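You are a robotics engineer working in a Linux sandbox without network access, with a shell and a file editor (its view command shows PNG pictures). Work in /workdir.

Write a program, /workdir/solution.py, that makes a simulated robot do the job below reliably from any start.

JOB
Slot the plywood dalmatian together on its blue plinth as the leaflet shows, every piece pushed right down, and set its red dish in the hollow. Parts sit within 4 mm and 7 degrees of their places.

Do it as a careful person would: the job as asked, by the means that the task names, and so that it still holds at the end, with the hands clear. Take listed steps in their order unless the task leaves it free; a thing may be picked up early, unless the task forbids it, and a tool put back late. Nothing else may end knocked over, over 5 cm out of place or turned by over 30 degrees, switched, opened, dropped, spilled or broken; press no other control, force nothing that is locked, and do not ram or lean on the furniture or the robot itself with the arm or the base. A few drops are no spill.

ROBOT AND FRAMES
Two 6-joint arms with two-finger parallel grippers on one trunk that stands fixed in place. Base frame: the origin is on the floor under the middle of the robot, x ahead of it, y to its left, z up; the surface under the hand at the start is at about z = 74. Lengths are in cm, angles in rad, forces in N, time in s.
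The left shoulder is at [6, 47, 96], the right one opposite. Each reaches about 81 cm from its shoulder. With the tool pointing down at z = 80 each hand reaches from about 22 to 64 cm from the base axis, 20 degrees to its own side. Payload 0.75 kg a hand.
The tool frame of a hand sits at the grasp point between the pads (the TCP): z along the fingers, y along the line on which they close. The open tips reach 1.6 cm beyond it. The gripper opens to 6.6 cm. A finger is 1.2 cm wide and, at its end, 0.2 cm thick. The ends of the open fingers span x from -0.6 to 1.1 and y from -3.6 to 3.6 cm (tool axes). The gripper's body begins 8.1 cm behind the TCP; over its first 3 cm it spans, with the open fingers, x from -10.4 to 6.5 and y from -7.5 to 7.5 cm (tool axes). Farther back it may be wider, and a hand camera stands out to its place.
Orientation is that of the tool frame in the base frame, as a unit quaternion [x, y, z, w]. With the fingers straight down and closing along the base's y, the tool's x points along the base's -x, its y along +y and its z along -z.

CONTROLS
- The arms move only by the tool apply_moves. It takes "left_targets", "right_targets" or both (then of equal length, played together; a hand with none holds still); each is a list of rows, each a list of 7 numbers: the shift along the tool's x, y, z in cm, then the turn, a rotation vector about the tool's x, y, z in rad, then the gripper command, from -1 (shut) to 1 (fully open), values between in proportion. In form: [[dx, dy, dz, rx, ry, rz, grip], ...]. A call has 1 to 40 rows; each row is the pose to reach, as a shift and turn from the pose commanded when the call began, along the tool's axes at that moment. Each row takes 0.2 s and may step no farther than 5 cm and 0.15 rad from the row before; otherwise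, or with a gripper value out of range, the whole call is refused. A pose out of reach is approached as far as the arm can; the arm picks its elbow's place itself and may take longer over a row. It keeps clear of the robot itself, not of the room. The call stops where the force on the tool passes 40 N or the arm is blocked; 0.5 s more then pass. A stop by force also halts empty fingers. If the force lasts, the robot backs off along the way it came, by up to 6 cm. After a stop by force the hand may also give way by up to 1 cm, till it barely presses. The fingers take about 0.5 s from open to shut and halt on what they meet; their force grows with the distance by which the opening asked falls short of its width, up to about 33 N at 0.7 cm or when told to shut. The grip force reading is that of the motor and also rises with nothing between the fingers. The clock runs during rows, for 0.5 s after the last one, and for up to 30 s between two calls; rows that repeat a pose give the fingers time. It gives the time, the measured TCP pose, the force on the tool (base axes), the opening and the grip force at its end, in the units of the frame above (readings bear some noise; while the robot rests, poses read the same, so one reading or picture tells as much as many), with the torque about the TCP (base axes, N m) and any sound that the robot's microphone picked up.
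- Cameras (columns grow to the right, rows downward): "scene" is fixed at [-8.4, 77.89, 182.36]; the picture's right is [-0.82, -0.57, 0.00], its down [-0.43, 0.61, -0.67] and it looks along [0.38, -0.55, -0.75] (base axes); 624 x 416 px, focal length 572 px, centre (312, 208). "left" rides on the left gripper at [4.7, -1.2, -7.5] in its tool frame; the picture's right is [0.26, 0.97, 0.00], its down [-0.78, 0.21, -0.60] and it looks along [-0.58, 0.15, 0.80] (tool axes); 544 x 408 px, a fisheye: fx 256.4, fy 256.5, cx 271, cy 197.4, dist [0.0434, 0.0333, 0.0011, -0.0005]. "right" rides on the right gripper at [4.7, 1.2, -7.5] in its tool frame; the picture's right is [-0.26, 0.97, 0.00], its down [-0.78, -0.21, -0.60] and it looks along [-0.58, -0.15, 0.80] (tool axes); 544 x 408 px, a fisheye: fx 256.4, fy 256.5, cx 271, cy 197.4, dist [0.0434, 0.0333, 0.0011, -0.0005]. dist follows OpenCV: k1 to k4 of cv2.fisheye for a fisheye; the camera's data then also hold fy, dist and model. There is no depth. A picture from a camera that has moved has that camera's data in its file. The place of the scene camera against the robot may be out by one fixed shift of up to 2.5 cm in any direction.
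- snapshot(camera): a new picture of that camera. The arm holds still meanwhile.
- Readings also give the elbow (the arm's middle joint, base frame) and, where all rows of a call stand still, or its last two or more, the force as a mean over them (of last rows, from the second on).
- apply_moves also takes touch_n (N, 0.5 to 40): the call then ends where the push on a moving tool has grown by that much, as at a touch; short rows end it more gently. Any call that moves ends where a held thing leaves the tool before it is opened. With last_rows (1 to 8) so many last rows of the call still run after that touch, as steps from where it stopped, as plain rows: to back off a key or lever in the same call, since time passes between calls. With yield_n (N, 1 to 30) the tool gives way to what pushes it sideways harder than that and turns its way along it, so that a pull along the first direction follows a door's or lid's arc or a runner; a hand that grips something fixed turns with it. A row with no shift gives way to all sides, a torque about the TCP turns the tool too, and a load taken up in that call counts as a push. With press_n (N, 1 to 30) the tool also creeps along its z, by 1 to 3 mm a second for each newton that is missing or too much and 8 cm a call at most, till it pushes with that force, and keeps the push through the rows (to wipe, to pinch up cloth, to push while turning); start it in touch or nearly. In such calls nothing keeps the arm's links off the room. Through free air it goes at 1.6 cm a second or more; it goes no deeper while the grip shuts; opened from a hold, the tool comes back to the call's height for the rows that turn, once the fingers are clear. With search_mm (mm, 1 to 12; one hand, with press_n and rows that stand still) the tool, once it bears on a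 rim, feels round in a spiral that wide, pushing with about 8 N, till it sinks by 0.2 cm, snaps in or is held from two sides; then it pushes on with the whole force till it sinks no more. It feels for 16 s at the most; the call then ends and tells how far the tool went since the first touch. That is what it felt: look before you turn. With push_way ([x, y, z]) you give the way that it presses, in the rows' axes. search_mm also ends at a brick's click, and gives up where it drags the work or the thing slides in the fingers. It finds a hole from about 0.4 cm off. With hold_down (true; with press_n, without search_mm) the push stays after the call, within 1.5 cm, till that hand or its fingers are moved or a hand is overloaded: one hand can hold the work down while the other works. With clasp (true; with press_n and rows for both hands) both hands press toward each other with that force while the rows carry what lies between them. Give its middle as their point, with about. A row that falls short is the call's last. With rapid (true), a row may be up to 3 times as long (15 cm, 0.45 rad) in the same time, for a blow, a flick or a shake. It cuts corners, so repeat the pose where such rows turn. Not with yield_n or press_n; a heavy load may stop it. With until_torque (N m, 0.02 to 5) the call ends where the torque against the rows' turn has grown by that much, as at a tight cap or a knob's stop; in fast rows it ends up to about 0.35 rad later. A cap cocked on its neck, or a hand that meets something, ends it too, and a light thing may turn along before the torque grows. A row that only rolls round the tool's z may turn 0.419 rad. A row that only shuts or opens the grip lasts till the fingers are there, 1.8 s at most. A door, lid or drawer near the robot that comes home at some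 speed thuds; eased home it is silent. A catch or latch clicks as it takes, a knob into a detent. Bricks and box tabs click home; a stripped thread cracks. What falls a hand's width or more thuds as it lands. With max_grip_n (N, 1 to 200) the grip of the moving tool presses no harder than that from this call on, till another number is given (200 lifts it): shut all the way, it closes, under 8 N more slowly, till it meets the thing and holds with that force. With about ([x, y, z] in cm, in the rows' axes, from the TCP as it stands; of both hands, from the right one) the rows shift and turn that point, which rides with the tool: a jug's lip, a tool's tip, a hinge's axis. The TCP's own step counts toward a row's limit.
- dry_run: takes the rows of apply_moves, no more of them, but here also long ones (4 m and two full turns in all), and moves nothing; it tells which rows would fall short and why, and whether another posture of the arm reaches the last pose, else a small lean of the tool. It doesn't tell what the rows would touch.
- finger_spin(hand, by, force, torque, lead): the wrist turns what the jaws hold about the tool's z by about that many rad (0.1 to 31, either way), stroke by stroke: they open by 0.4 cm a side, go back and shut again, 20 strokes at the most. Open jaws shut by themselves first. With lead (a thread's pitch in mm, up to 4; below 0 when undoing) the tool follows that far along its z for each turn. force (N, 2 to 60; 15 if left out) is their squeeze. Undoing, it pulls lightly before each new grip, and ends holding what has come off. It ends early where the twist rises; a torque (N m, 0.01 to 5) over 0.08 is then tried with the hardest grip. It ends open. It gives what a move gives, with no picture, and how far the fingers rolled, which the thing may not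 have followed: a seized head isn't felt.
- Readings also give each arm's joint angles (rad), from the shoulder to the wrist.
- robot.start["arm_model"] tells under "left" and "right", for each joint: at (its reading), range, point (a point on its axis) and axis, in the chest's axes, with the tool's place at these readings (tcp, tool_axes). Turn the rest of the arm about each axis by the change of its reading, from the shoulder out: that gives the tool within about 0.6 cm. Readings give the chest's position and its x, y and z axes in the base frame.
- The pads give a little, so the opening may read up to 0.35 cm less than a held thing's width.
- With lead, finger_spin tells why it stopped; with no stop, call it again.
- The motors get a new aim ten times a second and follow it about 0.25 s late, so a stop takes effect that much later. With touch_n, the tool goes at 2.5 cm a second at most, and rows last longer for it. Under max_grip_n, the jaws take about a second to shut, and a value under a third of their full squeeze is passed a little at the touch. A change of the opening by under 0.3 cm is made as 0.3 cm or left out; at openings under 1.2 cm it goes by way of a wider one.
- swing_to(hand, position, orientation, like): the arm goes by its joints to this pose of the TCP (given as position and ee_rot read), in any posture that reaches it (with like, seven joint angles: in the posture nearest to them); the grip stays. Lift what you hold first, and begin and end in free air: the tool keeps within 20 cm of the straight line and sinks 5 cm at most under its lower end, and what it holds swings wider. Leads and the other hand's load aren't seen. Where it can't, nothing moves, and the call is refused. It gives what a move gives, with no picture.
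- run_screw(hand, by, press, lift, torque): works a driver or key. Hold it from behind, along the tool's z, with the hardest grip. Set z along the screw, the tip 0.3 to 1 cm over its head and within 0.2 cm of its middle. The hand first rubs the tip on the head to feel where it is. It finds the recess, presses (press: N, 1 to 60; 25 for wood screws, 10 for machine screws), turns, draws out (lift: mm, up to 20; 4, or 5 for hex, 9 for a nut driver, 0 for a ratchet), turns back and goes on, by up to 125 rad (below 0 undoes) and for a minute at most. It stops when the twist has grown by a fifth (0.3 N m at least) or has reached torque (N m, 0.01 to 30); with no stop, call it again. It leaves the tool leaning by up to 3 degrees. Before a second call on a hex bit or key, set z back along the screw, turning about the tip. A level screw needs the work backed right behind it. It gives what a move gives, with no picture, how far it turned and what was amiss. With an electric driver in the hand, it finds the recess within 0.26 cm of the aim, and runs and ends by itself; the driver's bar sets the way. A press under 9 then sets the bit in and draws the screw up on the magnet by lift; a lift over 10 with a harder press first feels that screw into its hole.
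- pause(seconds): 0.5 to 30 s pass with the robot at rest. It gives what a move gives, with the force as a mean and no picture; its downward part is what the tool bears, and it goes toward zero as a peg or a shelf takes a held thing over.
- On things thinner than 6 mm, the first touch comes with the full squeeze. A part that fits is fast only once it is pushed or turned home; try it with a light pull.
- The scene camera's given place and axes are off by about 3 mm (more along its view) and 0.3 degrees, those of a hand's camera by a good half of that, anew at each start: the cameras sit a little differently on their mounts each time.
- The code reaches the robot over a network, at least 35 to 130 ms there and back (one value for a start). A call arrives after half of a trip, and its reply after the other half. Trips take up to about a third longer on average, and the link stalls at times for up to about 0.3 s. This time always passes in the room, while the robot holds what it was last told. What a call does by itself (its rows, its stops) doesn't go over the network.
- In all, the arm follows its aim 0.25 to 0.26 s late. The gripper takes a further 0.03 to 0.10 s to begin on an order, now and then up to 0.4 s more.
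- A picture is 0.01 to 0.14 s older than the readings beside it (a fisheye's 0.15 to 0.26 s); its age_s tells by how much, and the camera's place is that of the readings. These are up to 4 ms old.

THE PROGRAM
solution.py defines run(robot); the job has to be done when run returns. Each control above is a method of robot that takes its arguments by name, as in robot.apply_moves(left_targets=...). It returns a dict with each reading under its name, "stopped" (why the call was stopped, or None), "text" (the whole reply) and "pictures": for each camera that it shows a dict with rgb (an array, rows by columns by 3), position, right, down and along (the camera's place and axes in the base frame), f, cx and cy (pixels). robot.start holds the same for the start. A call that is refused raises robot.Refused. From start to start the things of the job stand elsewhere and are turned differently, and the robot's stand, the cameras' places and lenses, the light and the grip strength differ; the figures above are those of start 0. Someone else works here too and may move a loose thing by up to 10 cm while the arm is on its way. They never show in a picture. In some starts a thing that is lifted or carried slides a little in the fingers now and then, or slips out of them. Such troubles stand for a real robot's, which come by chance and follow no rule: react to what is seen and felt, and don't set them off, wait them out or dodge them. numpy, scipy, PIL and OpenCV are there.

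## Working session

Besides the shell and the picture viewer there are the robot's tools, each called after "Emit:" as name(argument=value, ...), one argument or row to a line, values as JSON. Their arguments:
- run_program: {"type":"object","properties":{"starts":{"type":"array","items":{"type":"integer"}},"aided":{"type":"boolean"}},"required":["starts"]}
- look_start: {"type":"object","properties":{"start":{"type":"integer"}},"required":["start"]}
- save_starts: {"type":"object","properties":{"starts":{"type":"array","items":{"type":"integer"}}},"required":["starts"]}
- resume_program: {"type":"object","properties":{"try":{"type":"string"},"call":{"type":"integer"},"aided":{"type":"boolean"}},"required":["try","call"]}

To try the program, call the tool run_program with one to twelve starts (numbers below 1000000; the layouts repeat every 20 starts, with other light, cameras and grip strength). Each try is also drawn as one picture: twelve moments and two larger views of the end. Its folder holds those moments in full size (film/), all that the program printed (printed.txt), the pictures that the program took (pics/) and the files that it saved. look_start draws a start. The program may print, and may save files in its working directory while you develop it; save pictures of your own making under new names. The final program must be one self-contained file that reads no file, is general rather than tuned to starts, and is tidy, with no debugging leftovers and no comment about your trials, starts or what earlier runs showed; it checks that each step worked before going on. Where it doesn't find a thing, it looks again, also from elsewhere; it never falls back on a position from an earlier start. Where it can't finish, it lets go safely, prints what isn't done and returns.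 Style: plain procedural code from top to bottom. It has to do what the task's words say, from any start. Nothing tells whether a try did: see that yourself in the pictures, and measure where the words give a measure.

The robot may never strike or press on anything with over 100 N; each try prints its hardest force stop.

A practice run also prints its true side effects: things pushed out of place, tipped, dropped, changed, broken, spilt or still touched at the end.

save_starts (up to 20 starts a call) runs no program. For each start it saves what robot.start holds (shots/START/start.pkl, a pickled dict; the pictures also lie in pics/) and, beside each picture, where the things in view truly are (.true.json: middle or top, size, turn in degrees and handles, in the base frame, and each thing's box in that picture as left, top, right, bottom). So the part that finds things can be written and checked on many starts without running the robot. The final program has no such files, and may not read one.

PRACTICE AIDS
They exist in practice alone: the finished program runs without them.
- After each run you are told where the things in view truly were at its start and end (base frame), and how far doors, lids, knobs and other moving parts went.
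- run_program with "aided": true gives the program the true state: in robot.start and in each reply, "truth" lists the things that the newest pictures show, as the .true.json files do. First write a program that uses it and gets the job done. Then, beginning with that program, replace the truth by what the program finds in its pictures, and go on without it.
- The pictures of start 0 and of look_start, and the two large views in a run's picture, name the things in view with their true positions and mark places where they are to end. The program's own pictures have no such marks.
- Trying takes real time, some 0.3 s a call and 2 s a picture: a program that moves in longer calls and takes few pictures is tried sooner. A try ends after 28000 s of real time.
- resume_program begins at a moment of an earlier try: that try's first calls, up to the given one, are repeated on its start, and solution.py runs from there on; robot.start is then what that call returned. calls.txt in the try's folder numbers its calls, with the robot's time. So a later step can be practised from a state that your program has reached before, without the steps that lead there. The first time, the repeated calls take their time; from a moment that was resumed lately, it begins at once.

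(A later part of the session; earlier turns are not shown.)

Emit:
run_program(
  starts=[145,160,163,166,170,171,172,173,174,175,176,177],
  aided=true,
)

```text
start 145: the program ran to its end; ended at 1093 s after 528 calls; force stops 0; side effects: none; picture: runs/046_start145/film.png
truly, at the start (base frame, cm): blue dog plinth middle [43.3, 2.6, 75.4], turned 10.0 degrees; hind legs middle [51.8, 43.7, 80.7], turned -90.0 degrees; front legs middle [51.8, 35.5, 80.7], turned -90.0 degrees; rump middle [51.8, 28.3, 77.9], turned -90.0 degrees; large rib middle [44.3, 43.7, 78.2], turned -90.0 degrees; small rib middle [44.3, 35.7, 77.4], turned -90.0 degrees; large rib middle [44.3, 28.5, 78.2], turned -90.0 degrees; black ears middle [36.8, 43.7, 77.3], turned -90.0 degrees; large rib middle [36.8, 35.5, 78.2], turned -90.0 degrees; small rib middle [36.8, 28.3, 77.4], turned -90.0 degrees; backbone middle [52.5, -26.7, 78.4], turned -93.0 degrees; dog head middle [45.3, -20.1, 78.5], turned -93.0 degrees; dog tail middle [44.9, -28.5, 78.5], turned -93.0 degrees; red collar middle [44.6, -34.8, 77.7], turned -93.0 degrees; plywood bone middle [37.9, -19.8, 76.7], turned -93.0 degrees; toy dog dish middle [38.2, -31.0, 76.4], turned -93.0 degrees
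truly, at the end (base frame, cm): blue dog plinth middle [38.0, -2.6, 75.4], turned 26.0 degrees; hind legs middle [44.2, 0.3, 81.1], turned 116.0 degrees; front legs middle [32.3, -5.4, 81.1], turned -64.0 degrees; rump middle [46.2, 1.2, 85.3], turned -65.0 degrees; large rib middle [34.3, -4.5, 84.8], turned -65.0 degrees; small rib middle [40.2, -1.6, 85.2], turned 116.0 degrees; large rib middle [36.3, -3.5, 84.8], turned 115.0 degrees; black ears middle [29.7, -6.6, 94.2], turned 115.0 degrees; large rib middle [38.2, -2.6, 84.8], turned 116.0 degrees; small rib middle [42.2, -0.7, 85.2], turned 115.0 degrees; backbone middle [37.7, -2.8, 86.0], turned 25.0 degrees; dog head middle [28.4, -7.3, 92.5], turned 26.0 degrees; dog tail middle [46.6, 1.4, 89.1], turned 26.0 degrees; red collar middle [30.1, -6.4, 89.1], turned -64.0 degrees; plywood bone middle [26.3, -8.3, 93.5], turned -64.0 degrees; toy dog dish middle [29.3, -10.5, 77.4], turned 32.0 degrees
The dog is built and its dish is set.

start 160: the program ran to its end; ended at 1174 s after 569 calls; force stops 0; side effects: none; picture: runs/046_start160/film.png
truly, at the start (base frame, cm): blue dog plinth middle [44.3, 3.8, 75.4], turned -140.0 degrees; hind legs middle [51.8, 43.7, 80.7], turned -90.0 degrees; front legs middle [51.8, 35.5, 80.7], turned -90.0 degrees; rump middle [51.8, 28.3, 77.9], turned -90.0 degrees; large rib middle [44.3, 43.6, 78.2], turned -90.0 degrees; small rib middle [44.3, 35.7, 77.4], turned -90.0 degrees; large rib middle [44.3, 28.4, 78.2], turned -90.0 degrees; black ears middle [36.8, 43.7, 77.3], turned -90.0 degrees; large rib middle [36.8, 35.4, 78.2], turned -90.0 degrees; small rib middle [36.8, 28.3, 77.4], turned -90.0 degrees; backbone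 middle [52.9, -26.5, 78.4], turned -92.0 degrees; dog head middle [45.6, -20.0, 78.5], turned -92.0 degrees; dog tail middle [45.3, -28.4, 78.5], turned -92.0 degrees; red collar middle [45.0, -34.6, 77.7], turned -92.0 degrees; plywood bone middle [38.1, -19.6, 76.7], turned -92.0 degrees; toy dog dish middle [38.6, -30.9, 76.4], turned -92.0 degrees
truly, at the end (base frame, cm): blue dog plinth middle [28.8, 7.4, 75.4], turned 87.0 degrees; hind legs middle [29.1, 14.2, 81.1], turned -3.0 degrees; front legs middle [28.5, 1.0, 81.1], turned 177.0 degrees; rump middle [29.2, 16.4, 85.3], turned -3.0 degrees; large rib middle [28.6, 3.2, 84.8], turned 178.0 degrees; small rib middle [28.9, 9.7, 85.2], turned 177.0 degrees; large rib middle [28.7, 5.4, 84.8], turned 178.0 degrees; black ears middle [28.3, -1.8, 94.2], turned 177.0 degrees; large rib middle [28.8, 7.6, 84.8], turned 178.0 degrees; small rib middle [29.0, 11.9, 85.2], turned 177.0 degrees; backbone middle [28.8, 7.0, 86.0], turned 87.0 degrees; dog head middle [28.3, -3.3, 92.5], turned 88.0 degrees; dog tail middle [29.2, 16.8, 89.1], turned 87.0 degrees; red collar middle [28.4, -1.4, 89.1], turned 177.0 degrees; plywood bone middle [28.2, -5.6, 93.5], turned 178.0 degrees; toy dog dish middle [31.4, -4.0, 77.4], turned -26.0 degrees
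The dog is built and its dish is set.

start 163: the program ran to its end; ended at 999 s after 514 calls; force stops 0; side effects: none; picture: runs/046_start163/film.png
truly, at the start (base frame, cm): blue dog plinth middle [41.6, 0.5, 75.4], turned 2.0 degrees; hind legs middle [46.8, 38.7, 80.7], turned -90.0 degrees; front legs middle [46.8, 30.5, 80.7], turned -90.0 degrees; rump middle [46.8, 23.3, 77.9], turned -90.0 degrees; large rib middle [39.3, 38.6, 78.2], turned -90.0 degrees; small rib middle [39.3, 30.7, 77.4], turned -90.0 degrees; large rib middle [39.3, 23.4, 78.2], turned -90.0 degrees; black ears middle [31.8, 38.7, 77.3], turned -90.0 degrees; large rib middle [31.8, 30.4, 78.2], turned -90.0 degrees; small rib middle [31.8, 23.3, 77.4], turned -90.0 degrees; backbone middle [47.2, -29.6, 78.4], turned -94.0 degrees; dog head middle [40.2, -22.9, 78.5], turned -94.0 degrees; dog tail middle [39.6, -31.3, 78.5], turned -94.0 degrees; red collar middle [39.1, -37.5, 77.7], turned -94.0 degrees; plywood bone middle [32.7, -22.3, 76.7], turned -94.0 degrees; toy dog dish middle [32.8, -33.5, 76.4], turned -94.0 degrees
truly, at the end (base frame, cm): blue dog plinth middle [34.0, 0.0, 75.4], turned 34.0 degrees; hind legs middle [39.6, 3.8, 81.1], turned 124.0 degrees; front legs middle [28.6, -3.5, 81.1], turned -56.0 degrees; rump middle [41.5, 5.0, 85.3], turned -56.0 degrees; large rib middle [30.4, -2.3, 84.8], turned 124.0 degrees; small rib middle [35.9, 1.3, 85.2], turned 123.0 degrees; large rib middle [32.3, -1.1, 84.8], turned -57.0 degrees; black ears middle [26.4, -5.2, 94.2], turned 124.0 degrees; large rib middle [34.1, 0.1, 84.8], turned 124.0 degrees; small rib middle [37.8, 2.5, 85.2], turned 123.0 degrees; backbone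 middle [33.6, -0.2, 86.0], turned 34.0 degrees; dog head middle [25.2, -6.0, 92.5], turned 33.0 degrees; dog tail middle [41.9, 5.3, 89.1], turned 34.0 degrees; red collar middle [26.7, -4.9, 89.1], turned -57.0 degrees; plywood bone middle [23.3, -7.3, 93.5], turned -57.0 degrees; toy dog dish middle [26.4, -8.9, 77.4], turned 76.0 degrees
The dog is built and its dish is set.

start 166: the program ran to its end; ended at 1175 s after 593 calls; force stops 0; side effects: none; picture: runs/046_start166/film.png
truly, at the start (base frame, cm): blue dog plinth middle [42.3, 2.1, 75.4], turned -161.0 degrees; hind legs middle [51.8, 43.7, 80.7], turned -90.0 degrees; front legs middle [51.8, 35.5, 80.7], turned -90.0 degrees; rump middle [51.8, 28.3, 77.9], turned -90.0 degrees; large rib middle [44.3, 43.6, 78.2], turned -90.0 degrees; small rib middle [44.3, 35.7, 77.4], turned -90.0 degrees; large rib middle [44.3, 28.4, 78.2], turned -90.0 degrees; black ears middle [36.8, 43.7, 77.3], turned -90.0 degrees; large rib middle [36.8, 35.4, 78.2], turned -90.0 degrees; small rib middle [36.8, 28.3, 77.4], turned -90.0 degrees; backbone middle [54.0, -25.8, 78.4], turned -90.0 degrees; dog head middle [46.6, -19.6, 78.5], turned -90.0 degrees; dog tail middle [46.5, -28.0, 78.5], turned -90.0 degrees; red collar middle [46.5, -34.3, 77.7], turned -90.0 degrees; plywood bone middle [39.1, -19.6, 76.7], turned -90.0 degrees; toy dog dish middle [39.9, -30.8, 76.4], turned -90.0 degrees
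truly, at the end (base frame, cm): blue dog plinth middle [36.4, -5.3, 75.4], turned -178.0 degrees; hind legs middle [29.6, -5.6, 81.1], turned 92.0 degrees; front legs middle [42.8, -5.1, 81.1], turned 92.0 degrees; rump middle [27.4, -5.6, 85.3], turned -88.0 degrees; large rib middle [40.6, -5.2, 84.8], turned 92.0 degrees; small rib middle [34.0, -5.4, 85.2], turned 92.0 degrees; large rib middle [38.4, -5.3, 84.8], turned 92.0 degrees; black ears middle [45.5, -4.9, 94.2], turned 93.0 degrees; large rib middle [36.2, -5.3, 84.8], turned 92.0 degrees; small rib middle [31.8, -5.5, 85.2], turned 92.0 degrees; backbone middle [36.8, -5.3, 86.0], turned -178.0 degrees; dog head middle [47.0, -4.9, 92.5], turned -177.0 degrees; dog tail middle [26.9, -5.6, 89.1], turned -179.0 degrees; red collar middle [45.1, -5.0, 89.2], turned -88.0 degrees; plywood bone middle [49.3, -4.7, 93.5], turned -88.0 degrees; toy dog dish middle [47.4, -1.7, 77.4], turned -31.0 degrees
The dog is built and its dish is set.

start 170: the program ran to its end; ended at 1237 s after 623 calls; force stops 0; side effects: none; picture: runs/046_start170/film.png
truly, at the start (base frame, cm): blue dog plinth middle [43.4, 5.8, 75.4], turned -15.0 degrees; hind legs middle [51.8, 48.7, 80.7], turned -90.0 degrees; front legs middle [51.8, 40.5, 80.7], turned -90.0 degrees; rump middle [51.8, 33.3, 77.9], turned -90.0 degrees; large rib middle [44.3, 48.7, 78.2], turned -90.0 degrees; small rib middle [44.3, 40.7, 77.4], turned -90.0 degrees; large rib middle [44.3, 33.5, 78.2], turned -90.0 degrees; black ears middle [36.8, 48.7, 77.3], turned -90.0 degrees; large rib middle [36.8, 40.5, 78.2], turned -90.0 degrees; small rib middle [36.8, 33.3, 77.4], turned -90.0 degrees; backbone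 middle [51.8, -19.5, 78.4], turned -90.0 degrees; dog head middle [44.3, -13.3, 78.5], turned -90.0 degrees; dog tail middle [44.3, -21.7, 78.5], turned -90.0 degrees; red collar middle [44.3, -27.9, 77.7], turned -90.0 degrees; plywood bone middle [36.8, -13.3, 76.7], turned -90.0 degrees; toy dog dish middle [37.7, -24.5, 76.4], turned -90.0 degrees
truly, at the end (base frame, cm): blue dog plinth middle [36.4, 0.8, 75.4], turned 7.0 degrees; hind legs middle [43.1, 1.6, 81.1], turned -83.0 degrees; front legs middle [30.0, 0.0, 81.1], turned -83.0 degrees; rump middle [45.3, 1.9, 85.3], turned -84.0 degrees; large rib middle [32.2, 0.3, 84.8], turned 97.0 degrees; small rib middle [38.8, 1.1, 85.2], turned 97.0 degrees; large rib middle [34.4, 0.6, 84.8], turned 97.0 degrees; black ears middle [27.2, -0.3, 94.2], turned 97.0 degrees; large rib middle [36.6, 0.8, 84.8], turned 97.0 degrees; small rib middle [41.0, 1.4, 85.2], turned -83.0 degrees; backbone middle [36.0, 0.8, 86.0], turned 7.0 degrees; dog head middle [25.7, -0.5, 92.5], turned 7.0 degrees; dog tail middle [45.8, 2.0, 89.1], turned 6.0 degrees; red collar middle [27.7, -0.3, 89.1], turned -83.0 degrees; plywood bone middle [23.5, -0.8, 93.5], turned -83.0 degrees; toy dog dish middle [25.7, -3.8, 77.4], turned 70.0 degrees
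The dog is built and its dish is set.

start 171: the program ran to its end; ended at 1423 s after 672 calls; force stops 0; side effects: none; picture: runs/046_start171/film.png
truly, at the start (base frame, cm): blue dog plinth middle [45.8, 14.6, 75.4], turned -134.0 degrees; hind legs middle [51.8, 53.7, 80.7], turned -90.0 degrees; front legs middle [51.8, 45.5, 80.7], turned -90.0 degrees; rump middle [51.8, 38.3, 77.9], turned -90.0 degrees; large rib middle [44.3, 53.6, 78.2], turned -90.0 degrees; small rib middle [44.3, 45.7, 77.4], turned -90.0 degrees; large rib middle [44.3, 38.4, 78.2], turned -90.0 degrees; black ears middle [36.8, 53.7, 77.3], turned -90.0 degrees; large rib middle [36.8, 45.4, 78.2], turned -90.0 degrees; small rib middle [36.8, 38.3, 77.4], turned -90.0 degrees; backbone middle [52.3, -15.7, 78.4], turned -89.0 degrees; dog head middle [44.7, -9.6, 78.5], turned -89.0 degrees; dog tail middle [44.8, -18.0, 78.5], turned -89.0 degrees; red collar middle [44.9, -24.2, 77.7], turned -89.0 degrees; plywood bone middle [37.2, -9.7, 76.7], turned -89.0 degrees; toy dog dish middle [38.2, -20.9, 76.4], turned -89.0 degrees
truly, at the end (base frame, cm): blue dog plinth middle [36.2, 2.7, 75.3], turned -179.0 degrees; hind legs middle [29.3, 2.6, 81.0], turned 91.0 degrees; front legs middle [42.5, 2.8, 81.1], turned 91.0 degrees; rump middle [27.1, 2.5, 85.2], turned -89.0 degrees; large rib middle [40.3, 2.8, 84.7], turned 91.0 degrees; small rib middle [33.7, 2.7, 85.1], turned 91.0 degrees; large rib middle [38.1, 2.7, 84.7], turned 91.0 degrees; black ears middle [45.2, 3.0, 94.2], turned 91.0 degrees; large rib middle [35.9, 2.7, 84.7], turned 91.0 degrees; small rib middle [31.5, 2.6, 85.1], turned 91.0 degrees; backbone middle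 [36.5, 2.7, 85.9], turned -179.0 degrees; dog head middle [46.7, 3.0, 92.5], turned -179.0 degrees; dog tail middle [26.6, 2.5, 88.9], turned -179.0 degrees; red collar middle [44.8, 2.9, 89.1], turned -89.0 degrees; plywood bone middle [49.0, 3.0, 93.5], turned -89.0 degrees; toy dog dish middle [47.3, 6.3, 77.4], turned -43.0 degrees
The dog is built and its dish is set.

start 172: the program ran to its end; ended at 1465 s after 693 calls; force stops 0; side effects: none; picture: runs/046_start172/film.png
truly, at the start (base frame, cm): blue dog plinth middle [52.7, 3.1, 75.4], turned -148.0 degrees; hind legs middle [61.8, 43.7, 80.7], turned -90.0 degrees; front legs middle [61.8, 35.5, 80.7], turned -90.0 degrees; rump middle [61.8, 28.3, 77.9], turned -90.0 degrees; large rib middle [54.3, 43.6, 78.2], turned -90.0 degrees; small rib middle [54.3, 35.7, 77.4], turned -90.0 degrees; large rib middle [54.3, 28.4, 78.2], turned -90.0 degrees; black ears middle [46.8, 43.7, 77.3], turned -90.0 degrees; large rib middle [46.8, 35.4, 78.2], turned -90.0 degrees; small rib middle [46.8, 28.3, 77.4], turned -90.0 degrees; backbone middle [64.6, -25.0, 78.4], turned -92.0 degrees; dog head middle [57.3, -18.6, 78.5], turned -92.0 degrees; dog tail middle [57.0, -26.9, 78.5], turned -92.0 degrees; red collar middle [56.7, -33.2, 77.7], turned -92.0 degrees; plywood bone middle [49.8, -18.3, 76.7], turned -92.0 degrees; toy dog dish middle [50.3, -29.5, 76.4], turned -92.0 degrees
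truly, at the end (base frame, cm): blue dog plinth middle [38.2, -10.9, 75.4], turned -98.0 degrees; hind legs middle [37.3, -17.6, 81.1], turned -8.0 degrees; front legs middle [39.1, -4.6, 81.1], turned -8.0 degrees; rump middle [36.9, -19.8, 85.3], turned -8.0 degrees; large rib middle [38.8, -6.8, 84.8], turned -8.0 degrees; small rib middle [37.8, -13.3, 85.2], turned -8.0 degrees; large rib middle [38.5, -8.9, 84.8], turned -8.0 degrees; black ears middle [39.4, -1.8, 94.2], turned -8.0 degrees; large rib middle [38.1, -11.1, 84.8], turned 172.0 degrees; small rib middle [37.5, -15.5, 85.2], turned 172.0 degrees; backbone middle [38.2, -10.5, 86.0], turned -98.0 degrees; dog head middle [39.6, -0.4, 92.5], turned -98.0 degrees; dog tail middle [36.8, -20.2, 89.1], turned -98.0 degrees; red collar middle [39.4, -2.2, 89.1], turned 172.0 degrees; plywood bone middle [39.9, 1.9, 93.5], turned 172.0 degrees; toy dog dish middle [36.5, 0.6, 77.4], turned -8.0 degrees
The dog is built and its dish is set.

start 173: the program ran to its end; ended at 1203 s after 597 calls; force stops 0; side effects: none; picture: runs/046_start173/film.png
truly, at the start (base frame, cm): blue dog plinth middle [39.3, 9.3, 75.4], turned -106.0 degrees; hind legs middle [46.8, 48.7, 80.7], turned -90.0 degrees; front legs middle [46.8, 40.5, 80.7], turned -90.0 degrees; rump middle [46.8, 33.3, 77.9], turned -90.0 degrees; large rib middle [39.3, 48.6, 78.2], turned -90.0 degrees; small rib middle [39.3, 40.7, 77.4], turned -90.0 degrees; large rib middle [39.3, 33.4, 78.2], turned -90.0 degrees; black ears middle [31.8, 48.7, 77.3], turned -90.0 degrees; large rib middle [31.8, 40.4, 78.2], turned -90.0 degrees; small rib middle [31.8, 33.3, 77.4], turned -90.0 degrees; backbone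 middle [48.3, -21.3, 78.4], turned -86.0 degrees; dog head middle [40.5, -15.6, 78.5], turned -86.0 degrees; dog tail middle [41.0, -23.9, 78.5], turned -86.0 degrees; red collar middle [41.4, -30.2, 77.7], turned -86.0 degrees; plywood bone middle [33.0, -16.0, 76.7], turned -86.0 degrees; toy dog dish middle [34.6, -27.1, 76.4], turned -86.0 degrees
truly, at the end (base frame, cm): blue dog plinth middle [34.0, 0.3, 75.4], turned 3.0 degrees; hind legs middle [40.8, 0.7, 81.1], turned -87.0 degrees; front legs middle [27.6, 0.0, 81.1], turned -87.0 degrees; rump middle [43.0, 0.9, 85.3], turned 93.0 degrees; large rib middle [29.8, 0.1, 84.8], turned 94.0 degrees; small rib middle [36.4, 0.5, 85.2], turned -87.0 degrees; large rib middle [32.0, 0.2, 84.8], turned 93.0 degrees; black ears middle [24.9, -0.2, 94.2], turned 93.0 degrees; large rib middle [34.2, 0.3, 84.8], turned 93.0 degrees; small rib middle [38.6, 0.6, 85.2], turned 93.0 degrees; backbone middle [33.6, 0.3, 86.0], turned 3.0 degrees; dog head middle [23.4, -0.3, 92.5], turned 3.0 degrees; dog tail middle [43.5, 0.9, 89.1], turned 3.0 degrees; red collar middle [25.2, -0.2, 89.2], turned -87.0 degrees; plywood bone middle [21.1, -0.4, 93.5], turned -86.0 degrees; toy dog dish middle [23.0, -3.6, 77.4], turned 104.0 degrees
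The dog is built and its dish is set.

start 174: the program ran to its end; ended at 1181 s after 582 calls; force stops 0; side effects: none; picture: runs/046_start174/film.png
truly, at the start (base frame, cm): blue dog plinth middle [42.5, 5.5, 75.4], turned -37.0 degrees; hind legs middle [51.8, 43.7, 80.7], turned -90.0 degrees; front legs middle [51.8, 35.5, 80.7], turned -90.0 degrees; rump middle [51.8, 28.3, 77.9], turned -90.0 degrees; large rib middle [44.3, 43.7, 78.2], turned -90.0 degrees; small rib middle [44.3, 35.7, 77.4], turned -90.0 degrees; large rib middle [44.3, 28.5, 78.2], turned -90.0 degrees; black ears middle [36.8, 43.7, 77.3], turned -90.0 degrees; large rib middle [36.8, 35.5, 78.2], turned -90.0 degrees; small rib middle [36.8, 28.3, 77.4], turned -90.0 degrees; backbone middle [53.2, -24.8, 78.4], turned -88.0 degrees; dog head middle [45.4, -18.9, 78.5], turned -88.0 degrees; dog tail middle [45.8, -27.3, 78.5], turned -88.0 degrees; red collar middle [46.0, -33.5, 77.7], turned -88.0 degrees; plywood bone middle [38.0, -19.2, 76.7], turned -88.0 degrees; toy dog dish middle [39.3, -30.3, 76.4], turned -88.0 degrees
truly, at the end (base frame, cm): blue dog plinth middle [36.4, -2.2, 75.4], turned 15.0 degrees; hind legs middle [42.9, -0.5, 81.1], turned 105.0 degrees; front legs middle [30.2, -3.9, 81.1], turned -75.0 degrees; rump middle [45.1, 0.1, 85.3], turned -75.0 degrees; large rib middle [32.3, -3.3, 84.8], turned 105.0 degrees; small rib middle [38.7, -1.7, 85.2], turned -75.0 degrees; large rib middle [34.5, -2.8, 84.8], turned 105.0 degrees; black ears middle [27.6, -4.9, 94.2], turned 108.0 degrees; large rib middle [36.6, -2.2, 84.8], turned -75.0 degrees; small rib middle [40.8, -1.1, 85.2], turned -75.0 degrees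; backbone middle [36.0, -2.4, 86.0], turned 15.0 degrees; dog head middle [26.1, -5.2, 92.5], turned 15.0 degrees; dog tail middle [45.6, 0.1, 89.1], turned 15.0 degrees; red collar middle [27.9, -4.6, 89.2], turned -75.0 degrees; plywood bone middle [23.9, -5.8, 93.5], turned -74.0 degrees; toy dog dish middle [26.4, -8.3, 77.4], turned 29.0 degrees
The dog is built and its dish is set.

start 175: the program ran to its end; ended at 530 s after 243 calls; force stops 1, the hardest at 40 N; side effects: none; picture: runs/046_start175/film.png
truly, at the start (base frame, cm): blue dog plinth middle [41.6, 16.6, 75.4], turned -92.0 degrees; hind legs middle [46.8, 53.7, 80.7], turned -90.0 degrees; front legs middle [46.8, 45.5, 80.7], turned -90.0 degrees; rump middle [46.8, 38.3, 77.9], turned -90.0 degrees; large rib middle [39.3, 53.7, 78.2], turned -90.0 degrees; small rib middle [39.3, 45.7, 77.4], turned -90.0 degrees; large rib middle [39.3, 38.5, 78.2], turned -90.0 degrees; black ears middle [31.8, 53.7, 77.3], turned -90.0 degrees; large rib middle [31.8, 45.5, 78.2], turned -90.0 degrees; small rib middle [31.8, 38.3, 77.4], turned -90.0 degrees; backbone middle [47.3, -14.1, 78.4], turned -82.0 degrees; dog head middle [39.0, -9.1, 78.5], turned -82.0 degrees; dog tail middle [40.3, -17.4, 78.5], turned -82.0 degrees; red collar middle [41.2, -23.6, 77.7], turned -82.0 degrees; plywood bone middle [31.6, -10.2, 76.7], turned -82.0 degrees; toy dog dish middle [34.1, -21.1, 76.4], turned -82.0 degrees
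truly, at the end (base frame, cm): blue dog plinth middle [29.8, 5.5, 75.3], turned -1.0 degrees; hind legs middle [46.8, 53.7, 80.7], turned -90.0 degrees; front legs middle [46.8, 45.5, 80.7], turned -90.0 degrees; rump middle [46.8, 38.3, 77.9], turned -90.0 degrees; large rib middle [39.3, 53.7, 78.2], turned -90.0 degrees; small rib middle [39.3, 45.7, 77.4], turned -90.0 degrees; large rib middle [39.3, 38.5, 78.2], turned -90.0 degrees; black ears middle [31.8, 53.7, 77.3], turned -90.0 degrees; large rib middle [31.8, 45.5, 78.2], turned -90.0 degrees; small rib middle [31.8, 38.3, 77.4], turned -90.0 degrees; backbone middle [47.3, -14.1, 78.4], turned -82.0 degrees; dog head middle [39.0, -9.1, 78.5], turned -82.0 degrees; dog tail middle [40.3, -17.4, 78.5], turned -82.0 degrees; red collar middle [41.2, -23.6, 77.7], turned -82.0 degrees; plywood bone middle [31.6, -10.2, 76.7], turned -82.0 degrees; toy dog dish middle [34.1, -21.1, 76.4], turned -82.0 degrees
Not done: dish, front legs, hind legs, backbone, large rib a, large rib b, large rib c, small rib a, small rib b, collar, rump, tail, head, bone, ears

start 176: the program ran to its end; ended at 1327 s after 667 calls; force stops 0; side effects: none; picture: runs/046_start176/film.png
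truly, at the start (base frame, cm): blue dog plinth middle [49.2, -4.0, 75.4], turned 178.0 degrees; hind legs middle [56.8, 38.7, 80.7], turned -90.0 degrees; front legs middle [56.8, 30.5, 80.7], turned -90.0 degrees; rump middle [56.8, 23.3, 77.9], turned -90.0 degrees; large rib middle [49.3, 38.6, 78.2], turned -90.0 degrees; small rib middle [49.3, 30.7, 77.4], turned -90.0 degrees; large rib middle [49.3, 23.4, 78.2], turned -90.0 degrees; black ears middle [41.8, 38.7, 77.3], turned -90.0 degrees; large rib middle [41.8, 30.4, 78.2], turned -90.0 degrees; small rib middle [41.8, 23.3, 77.4], turned -90.0 degrees; backbone middle [56.8, -31.8, 78.4], turned -92.0 degrees; dog head middle [49.5, -25.4, 78.5], turned -92.0 degrees; dog tail middle [49.3, -33.8, 78.5], turned -92.0 degrees; red collar middle [49.1, -40.0, 77.7], turned -92.0 degrees; plywood bone middle [42.0, -25.1, 76.7], turned -92.0 degrees; toy dog dish middle [42.6, -36.3, 76.4], turned -92.0 degrees
truly, at the end (base frame, cm): blue dog plinth middle [35.7, -0.3, 75.4], turned 73.0 degrees; hind legs middle [37.7, 6.2, 81.1], turned -17.0 degrees; front legs middle [33.8, -6.4, 81.1], turned -17.0 degrees; rump middle [38.4, 8.3, 85.3], turned -17.0 degrees; large rib middle [34.4, -4.3, 84.8], turned 163.0 degrees; small rib middle [36.4, 2.0, 85.2], turned -17.0 degrees; large rib middle [35.0, -2.2, 84.8], turned -17.0 degrees; black ears middle [33.2, -9.1, 94.2], turned 162.0 degrees; large rib middle [35.7, -0.1, 84.8], turned 163.0 degrees; small rib middle [37.1, 4.1, 85.2], turned -17.0 degrees; backbone middle [35.5, -0.6, 86.0], turned 73.0 degrees; dog head middle [32.7, -10.5, 92.5], turned 72.0 degrees; dog tail middle [38.5, 8.8, 89.1], turned 73.0 degrees; red collar middle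 [33.1, -8.7, 89.2], turned 163.0 degrees; plywood bone middle [32.0, -12.7, 93.5], turned 163.0 degrees; toy dog dish middle [35.5, -11.9, 77.4], turned -21.0 degrees
The dog is built and its dish is set.

start 177: the program ran to its end; ended at 1312 s after 663 calls; force stops 0; side effects: none; picture: runs/046_start177/film.png
truly, at the start (base frame, cm): blue dog plinth middle [49.5, 8.6, 75.4], turned -127.0 degrees; hind legs middle [56.8, 48.7, 80.7], turned -90.0 degrees; front legs middle [56.8, 40.5, 80.7], turned -90.0 degrees; rump middle [56.8, 33.3, 77.9], turned -90.0 degrees; large rib middle [49.3, 48.7, 78.2], turned -90.0 degrees; small rib middle [49.3, 40.7, 77.4], turned -90.0 degrees; large rib middle [49.3, 33.5, 78.2], turned -90.0 degrees; black ears middle [41.8, 48.7, 77.3], turned -90.0 degrees; large rib middle [41.8, 40.5, 78.2], turned -90.0 degrees; small rib middle [41.8, 33.3, 77.4], turned -90.0 degrees; backbone middle [56.9, -23.5, 78.4], turned -99.0 degrees; dog head middle [50.5, -16.3, 78.5], turned -99.0 degrees; dog tail middle [49.2, -24.6, 78.5], turned -99.0 degrees; red collar middle [48.3, -30.8, 77.7], turned -99.0 degrees; plywood bone middle [43.0, -15.1, 76.7], turned -99.0 degrees; toy dog dish middle [42.2, -26.4, 76.4], turned -99.0 degrees
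truly, at the end (base frame, cm): blue dog plinth middle [37.1, 7.9, 75.4], turned 70.0 degrees; hind legs middle [39.4, 14.3, 81.1], turned 160.0 degrees; front legs middle [34.9, 1.9, 81.1], turned -20.0 degrees; rump middle [40.2, 16.3, 85.3], turned -20.0 degrees; large rib middle [35.6, 3.9, 84.8], turned 160.0 degrees; small rib middle [37.9, 10.1, 85.2], turned 161.0 degrees; large rib middle [36.4, 6.0, 84.8], turned 160.0 degrees; black ears middle [34.1, -0.7, 94.2], turned 161.0 degrees; large rib middle [37.1, 8.0, 84.8], turned 160.0 degrees; small rib middle [38.7, 12.2, 85.2], turned 160.0 degrees; backbone middle [36.9, 7.5, 86.0], turned 70.0 degrees; dog head middle [33.5, -2.2, 92.5], turned 71.0 degrees; dog tail middle [40.4, 16.8, 89.1], turned 70.0 degrees; red collar middle [34.1, -0.4, 89.1], turned 161.0 degrees; plywood bone middle [32.8, -4.3, 93.5], turned 164.0 degrees; toy dog dish middle [36.3, -3.8, 77.4], turned -27.0 degrees
The dog is built and its dish is set.
```

```bash
cd /workdir; cut -c1-220 runs/046_start175/debug.txt | grep -v shove | head -90
```

```text
survey [[ 41.69  16.56 267.92]
 [ 38.5   46.6  270.28]
 [ 39.4  -15.36 278.72]] 19.00 56.50
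##### dish 18
PUSH 44 left ((-7, 6.5, 90), np.float64(11.25)) [3] [ 41.61  16.59 268.  ] [  3.08 -10.66  32.27] [  2.02 -10.93  32.86] [1.85]
PUSH 62 left ((13.3, -6.5, -90), np.float64(6.0)) [0] [ 30.64  15.09 301.09] [-1.32  5.8  25.59] [-1.49  6.01 25.54] [2.27]
NOTE 74 stopped in row 4 (left hand): the force on the tool passed its limit at 40 N (the readings are from after the stop); the commanded pose is now the measured one ['stopped in row 4 (left hand): the force on the too
PUSH 77 left ((-10, 6.5, 90), np.float64(4.5)) [3] [ 34.9   19.49 326.6 ] [ 0.64 -4.44 16.54] [ 0.55 -3.59 14.02] [1.57]
PUSH 97 left ((-7, 6.5, 90), np.float64(7.5)) [2] [ 33.22  15.79 340.34] [ 1.39 -7.33 21.51] [ 0.82 -8.05 21.8 ] [0.55]
PUSH 110 left ((-4.5, 6.5, 90), np.float64(4.5)) [2] [ 31.19   7.86 362.2 ] [ 0.35 -4.48  8.9 ] [-0.79 -5.04  5.54] [-0.64]
PUSH 123 right ((-7, -6.5, -90), np.float64(3.0)) [11] [ 30.62   2.8  368.02] [ 0.22  2.99 -8.6 ] [ -0.05   2.74 -10.93] [-0.63]
PUSH 142 right ((-4.5, -6.5, -90), np.float64(9.0)) [1] [ 29.92   5.46 357.23] [  1.39   8.86 -17.79] [-0.95 10.26 -9.59] [-2.08]
FIND plinth [ 29.47  15.76 347.64]
FOUND #148 [ 29.52  15.81 347.37]
FIND plinth [ 31.68  21.38 330.16]
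FOUND #169 [ 30.23  23.96 352.31]
PUSH 169 left ((-7, -6.5, -90), np.float64(6.0)) [25] [ 29.52  15.81 347.37] [  0.89   5.91 -17.21] [-1.08  8.11  4.94] [-1.]
PUSH 180 left ((10, -6.5, -90), np.float64(2.25)) [0] [ 30.31  24.3  352.63] [-0.16  2.24  8.27] [0.21 2.16 8.66] [0.16]
PUSH 195 left ((-7, 6.5, 90), np.float64(4.5)) [19] [ 30.81  26.42 361.06] [ 0.5  -4.46 12.91] [-0.38 -5.32  6.28] [-0.68]
PUSH 214 left ((0, 6.5, 90), np.float64(12.0)) [0] [ 30.46  21.06 367.71] [ -0. -12.   0.] [ -1.76 -12.33   1.59] [-0.98]
PUSH 227 left ((-2, 6.5, 90), np.float64(5.25)) [2] [ 30.44   8.49 369.16] [ 0.22 -5.24  4.81] [-1.   -5.51  0.96] [-1.08]
FIND plinth [ 29.94   5.8  359.23]
FOUND #242 [ 29.4    5.46 359.08]
PUSH 242 left ((-10, -6.5, -90), np.float64(3.0)) [22] [ 30.19   2.81 370.25] [  0.29   2.98 -11.03] [ -0.31   2.74 -11.17] [-1.21]
===== dish None 525.70 243
FAILED dish right rack False
DONE ['dish', 'front legs', 'hind legs', 'backbone', 'large rib a', 'large rib b', 'large rib c', 'small rib a', 'small rib b', 'collar', 'rump', 'tail', 'head', 'bone', 'ears'] 530.40
```

```bash
cd /workdir; cat dev/p7_push.py
```

```text
# ---------------------------------------------------------------- sliding the plinth within reach of both arms

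PLACE_LOW, PLACE_STEP, PLACE_COUNT = np.array([14, -20, 0]), np.array([1, 1, np.pi / 36]), (54, 52, 72)
SPACE_LOW, SPACE_COUNT = np.array([-15, -55, TABLE_Z]), (120, 125, 30)
HEADINGS = 24
OVERHANG = 4.5
PUSH_HEIGHT = 1.5
STAND_OFF = 1.0
NOWHERE = (150, 0, 0)
RACK_BLOCKS = np.concatenate([BLOCK[rack] for rack in RACKS])

# Where the shut fingertips may push on the plinth's sides: u, v and the outward bearing.
CONTACTS = ([(u, 6.5 * s, 90 * s) for u in (-13.3, -10, -7, -4.5, -2, 0, 2, 4.5, 7, 10, 13.3) for s in (1, -1)]
            + [(15 * s, v, 90 - 90 * s) for v in (-5.2, -2.6, 0, 2.6, 5.2) for s in (1, -1)])


def stance_for(out, along, roll=0):
    """The shut tool against a side that faces +x, its wrist leaning outward and along the side by these slopes."""
    T = leaning((0, 0, 0), bearing_of((out, along)), np.degrees(np.arctan(np.hypot(out, along))))
    T = T @ pose(rotation=turn('z', roll)) @ pose(-FINGERTIP)
    hull = apply(T, np.r_[FINGER_HULLS[0], FINGER_HULLS[0] * (1, -1, 1)])
    points = np.linspace(hull[:, None], hull[None], 50).reshape(-1, 3)
    return pose((-points[points[:, 2] < 2.8 - PUSH_HEIGHT, 0].min(), 0, 0)) @ T


# In the awkward stances a finger's slanted flank bears on the plinth's top edge and presses the plinth down.
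GOOD_STANCES = ([stance_for(*slopes) for slopes in [(0.45, 0), (0.45, 0.5), (0.45, -0.5), (0.25, 0), (0.75, 0),
                                                    (0.4, 0.25), (0.4, -0.25), (0.45, 0.75), (0.45, -0.75)]]
                + [stance_for(out, 0, roll) for out in (0.45, 0.3) for roll in (60, -60, 110, -110)])
STANCES = GOOD_STANCES + [stance_for(out, side * along) for out, along in [
    (-0.01, 0), (0.2, 0.35), (0.25, 0.8), (0, 0.5), (-0.2, 0), (-0.2, 0.4), (-0.4, 0), (-0.4, 0.4)]
    for side in (1, -1)[:1 + (along > 0)]]
PUSHERS = [(hand, stance) for stance in STANCES for hand in HANDS]


# The stages of the work: the last piece on the plinth in each, and the cost of a push then.
STAGES = {'dish': 8.0, 'tail': 15.0, 'ears': 60.0}


def stage_before(name):
    order = list(STEPS)
    return 'dish' if name == 'dish' else 'tail' if order.index(name) <= order.index('head') else 'ears'


def contact_pose(contact, off=0.0):
    """The frame of a contact on the plinth's side, x outward."""
    u, v, bearing = contact
    return pose((u, v, PUSH_HEIGHT - 1.4), turn('z', bearing)) @ pose((off, 0, 0))


def slide_of(contact, length):
    """How the plinth moves (u, v, yaw) when it is pushed that far at this contact."""
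    u, v, bearing = contact
    force = -turn('z', bearing)[:2, 0]
    angle = length * (0.089 if bearing % 180 else 0.07) * np.tanh((u * force[1] - v * force[0]) / 11)
    return np.r_[turn('z', np.degrees(angle / 2))[:2, :2] @ force * length * np.sinc(angle / 2 / np.pi), angle]


def shifted(places, slide):
    c, s = np.cos(places[..., 2]), np.sin(places[..., 2])
    return places + np.stack([c * slide[0] - s * slide[1], s * slide[0] + c * slide[1], 0 * c + slide[2]], -1)


def leeway(places):
    """How far the plinth at these places is from the racks, the leaflet, the robot and too much overhang."""
    x, y, yaw = places.T
    (a, b), (p, q) = SHAPES['plinth']['high'][:2], SHAPES['rack']['high'][:2]
    span = a * np.abs(np.cos(yaw)) + b * np.abs(np.sin(yaw))
    least = np.min([WORLD['back'] - x - span, x - WORLD['front'] - np.maximum(span - OVERHANG, 4), x - span - 15.5], 0)
    for rack in RACKS:
        rx, ry, turned = WORLD['x'][BLOCK[rack]]
        c, s = np.abs(np.cos(yaw - turned)), np.abs(np.sin(yaw - turned))
        apart = [np.abs((x - rx) * np.cos(angle) + (y - ry) * np.sin(angle)) - width for angle, width in [
            (yaw, a + p * c + q * s), (yaw + np.pi / 2, b + p * s + q * c),
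            (turned, p + a * c + b * s), (turned + np.pi / 2, q + a * s + b * c)]]
        least = np.minimum(least, np.max(apart, 0))
    return least


def pusher_map():
    """For each outward heading and place of the fingertips, a bit for each pusher that can stand there."""
    space = np.stack(np.indices(SPACE_COUNT), -1) + SPACE_LOW
    free = np.ones(SPACE_COUNT, bool)
    cells = np.round(cloud_of([(name, pose_of(name)) for name in things(RACKS)])[:-1] - SPACE_LOW).astype(int)
    free[tuple(np.clip(cells, 0, np.subtract(SPACE_COUNT, 1)).T)] = False
    clear = np.minimum(ndimage.distance_transform_edt(free), off_leaflet(space))
    nx, ny = SPACE_COUNT[0] - 40, SPACE_COUNT[1] - 40
    tips = space[20:-20, 20:-20, 0] + (0, 0, PUSH_HEIGHT)
    hull = np.concatenate([np.mgrid[[slice(a, b, 1j * (int((b - a) / 3) + 2)) for a, b in zip(*box)]].reshape(3, -1).T
                           for box in HAND_BOXES[:2] + FINGER_BOXES])
    bits = np.zeros((HEADINGS, nx, ny), np.int64)
    for heading in range(HEADINGS):
        for k, stance in enumerate(STANCES):
            T = pose(rotation=turn('z', heading * 360 / HEADINGS)) @ stance
            cells = np.unique(np.round(apply(T, hull) + (20, 20, PUSH_HEIGHT)).astype(int), axis=0)
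            roomy = np.min([clear[i:i + nx, j:j + ny, max(z, 0)] for i, j, z in cells], 0) > 1.2
            tools = np.tile(T, (roomy.sum(), 1, 1))
            tools[:, :3, 3] += tips[roomy]
            for hand in HANDS:
                bits[heading][roomy] |= (spare_reach(hand, tools) > 1.2) * (1 << 2 * k + HANDS.index(hand))
    return bits


def pushers_at(places, contact, off):
    bits = PLAN['bits']
    x, y, yaw = shifted(places, np.r_[contact_pose(contact, off)[:2, 3], np.radians(contact[2])]).T
    i, j = (np.clip(np.round(value - low - 20).astype(int), 0, n - 1)
            for value, low, n in zip((x, y), SPACE_LOW, bits.shape[1:]))
    return bits[np.round(yaw / (2 * np.pi) * HEADINGS).astype(int) % HEADINGS, i, j]


def clear_of_dog(stage):
    """For each contact, a bit for each pusher that comes down to it without touching the dog."""
    built = list(STEPS)[1:list(STEPS).index(stage) + 1]
    dog = shadowed(cloud_of([(name, seated(name)) for name in built])[::2])
    return {contact: sum(3 << 2 * k for k, stance in enumerate(STANCES)
                         if distance(contact_pose(contact) @ stance, HAND_BOXES + FINGER_BOXES, dog) > 1.2)
            for contact in CONTACTS}


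CLEAR_OF_DOG = {stage: clear_of_dog(stage) for stage in STAGES}


def strokes_from(places, stage, stride, least_leeway):
    """Every push from these places: the stroke, which places allow it, where it leads, its cost and its pushers."""
    at_first = leeway(places)
    for contact in CONTACTS:
        pushers = CLEAR_OF_DOG[stage][contact] & pushers_at(places, contact, STAND_OFF)
        k = np.nonzero(pushers)[0]
        pushers, before, cost = pushers[k], at_first[k], np.full(len(k), STAGES[stage])
        for length in np.arange(stride, 12.1, stride):
            after = shifted(places[k], slide_of(contact, length))
            pushers, spare = pushers & pushers_at(after, contact, 0), leeway(after)
            awkward = pushers % 4 ** len(GOOD_STANCES) == 0
            cost = cost + stride * (0.4 + 0.7 * awkward + 1.7 * np.maximum(0.8 + 0.1 * length - spare, 0) ** 2)
            good = (pushers > 0) & (spare > np.minimum(before - 0.1, least_leeway))
            k, pushers, before, cost = k[good], pushers[good], spare[good], cost[good]
            yield (contact, length), k, after[good], cost, pushers


def blend(places):
    """The matrix that interpolates the plan's values to these places. The last value stands for blocked places."""
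    at, numbers = (places - PLACE_LOW) / PLACE_STEP, PLAN['numbers']
    low = np.floor(at).astype(int)
    cells = np.array([numbers[np.ravel_multi_index((low + corner).T, PLACE_COUNT, mode=('clip', 'clip', 'wrap'))]
                      for corner in CORNERS]).T
    weights = np.array([np.abs(1 - corner - (at - low)).prod(1) for corner in CORNERS], np.float32).T * (cells >= 0)
    weights += 1e-5
    weights /= weights.sum(1, keepdims=True)
    return sparse.csr_matrix((weights.ravel(), cells.ravel() % (numbers.max() + 2), 8 * np.arange(len(places) + 1)),
                             (len(places), numbers.max() + 2))


def hardship(name, places):
    plinths, ways = flat_pose('plinth', places), PLAN['ways'][name]
    return 7 * np.min([strain(name, way, plinths, spare_room) for way in ways] + [np.full(len(places), 3e3)], 0)


def plan_pushes(names):
    """For each of these steps and each place of the plinth, the least cost of all pushes and steps from there on."""
    places = np.indices(PLACE_COUNT).reshape(3, -1).T * PLACE_STEP + PLACE_LOW
    free = leeway(places) > 0
    places, numbers = np.r_[places[free], [NOWHERE]], np.where(free, np.cumsum(free) - 1, -1).astype(np.int32)
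    PLAN.update(bits=pusher_map(), numbers=numbers, racks=WORLD['x'][RACK_BLOCKS], ways={}, before={}, after={},
                barred=[])
    value, stage = 3 * np.maximum(1 - leeway(places), 0) ** 2, None
    for name in reversed(names):
        if stage_before(name) != stage:
            stage = stage_before(name)
            edges = [(k, blend(after), cost) for _, k, after, cost, _ in strokes_from(places, stage, 1.5, 0) if len(k)]
        PLAN['ways'][name], PLAN['after'][name] = ways_to_place(name)[::17 if name == 'dish' else 1], value
        value = value + hardship(name, places)
        for _ in range(12):
            previous = value.copy()
            for k, leads, cost in edges:
                value[k] = np.minimum(value[k], cost + leads @ value)
            if (previous - value).max() < 2:
                break
        PLAN['before'][name] = value
    for axis in (1, 2):
        PLAN['bits'] |= np.roll(PLAN['bits'], 1, axis) | np.roll(PLAN['bits'], -1, axis)


def stroke_path(place, stroke, stance):
    """The tool's poses for a push: above its start, at its start, along it, drawn back, and above its end."""
    contact, length = stroke
    steps = round(length + 10 * abs(slide_of(*stroke)[2]))
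    plinths = [flat_pose('plinth', shifted(place, slide_of(contact, s))) for s in np.linspace(0, length, steps + 1)]
    first, last = (plinths[k] @ contact_pose(contact, STAND_OFF) @ stance for k in (0, -1))
    return [raised(first, 3.5), first] + [T @ contact_pose(contact) @ stance for T in plinths] + [last, raised(last, 3)]


def next_push(name, last_hand):
    """The hand, stroke and stance of the best push before this step, or None if the plinth is best left alone."""
    places, value = WORLD['x'][None, BLOCK['plinth']], PLAN['before'][name]
    stay = hardship(name, places) + blend(places) @ PLAN['after'][name]
    options = []
    for stroke, k, after, cost, pushers in strokes_from(places, stage_before(name), 0.75, -0.5):
        if len(k):
            cost = cost + blend(after) @ value
            options += [(cost[0] + 2 * (hand != last_hand) + 0.1 * number, hand, stroke, stance)
                        for number, (hand, stance) in enumerate(PUSHERS) if pushers[0] >> number & 1 and cost < stay]
    racks = cloud_of([(other, pose_of(other)) for other in things(RACKS)])
    dog = cloud_of([(other, pose_of(other)) for other in pieces_on('plinth')])
    for cost, hand, stroke, stance in sorted(options, key=lambda option: option[0]):
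        path = stroke_path(places[0], stroke, stance)
        if ((hand, stroke[0]) not in PLAN['barred'] and spare_reach(hand, np.array(path)).min() > 0.5
                and all(arm_room(hand, T, racks, FINGER_BOXES) > 0.4 for T in path)
                and all(arm_room(hand, T, dog) > 0.7 for T in path[:3])):
            here = blend(places).indices
            value[here] = np.maximum(value[here], cost + 5)
            return hand, stroke, stance
    return None
```

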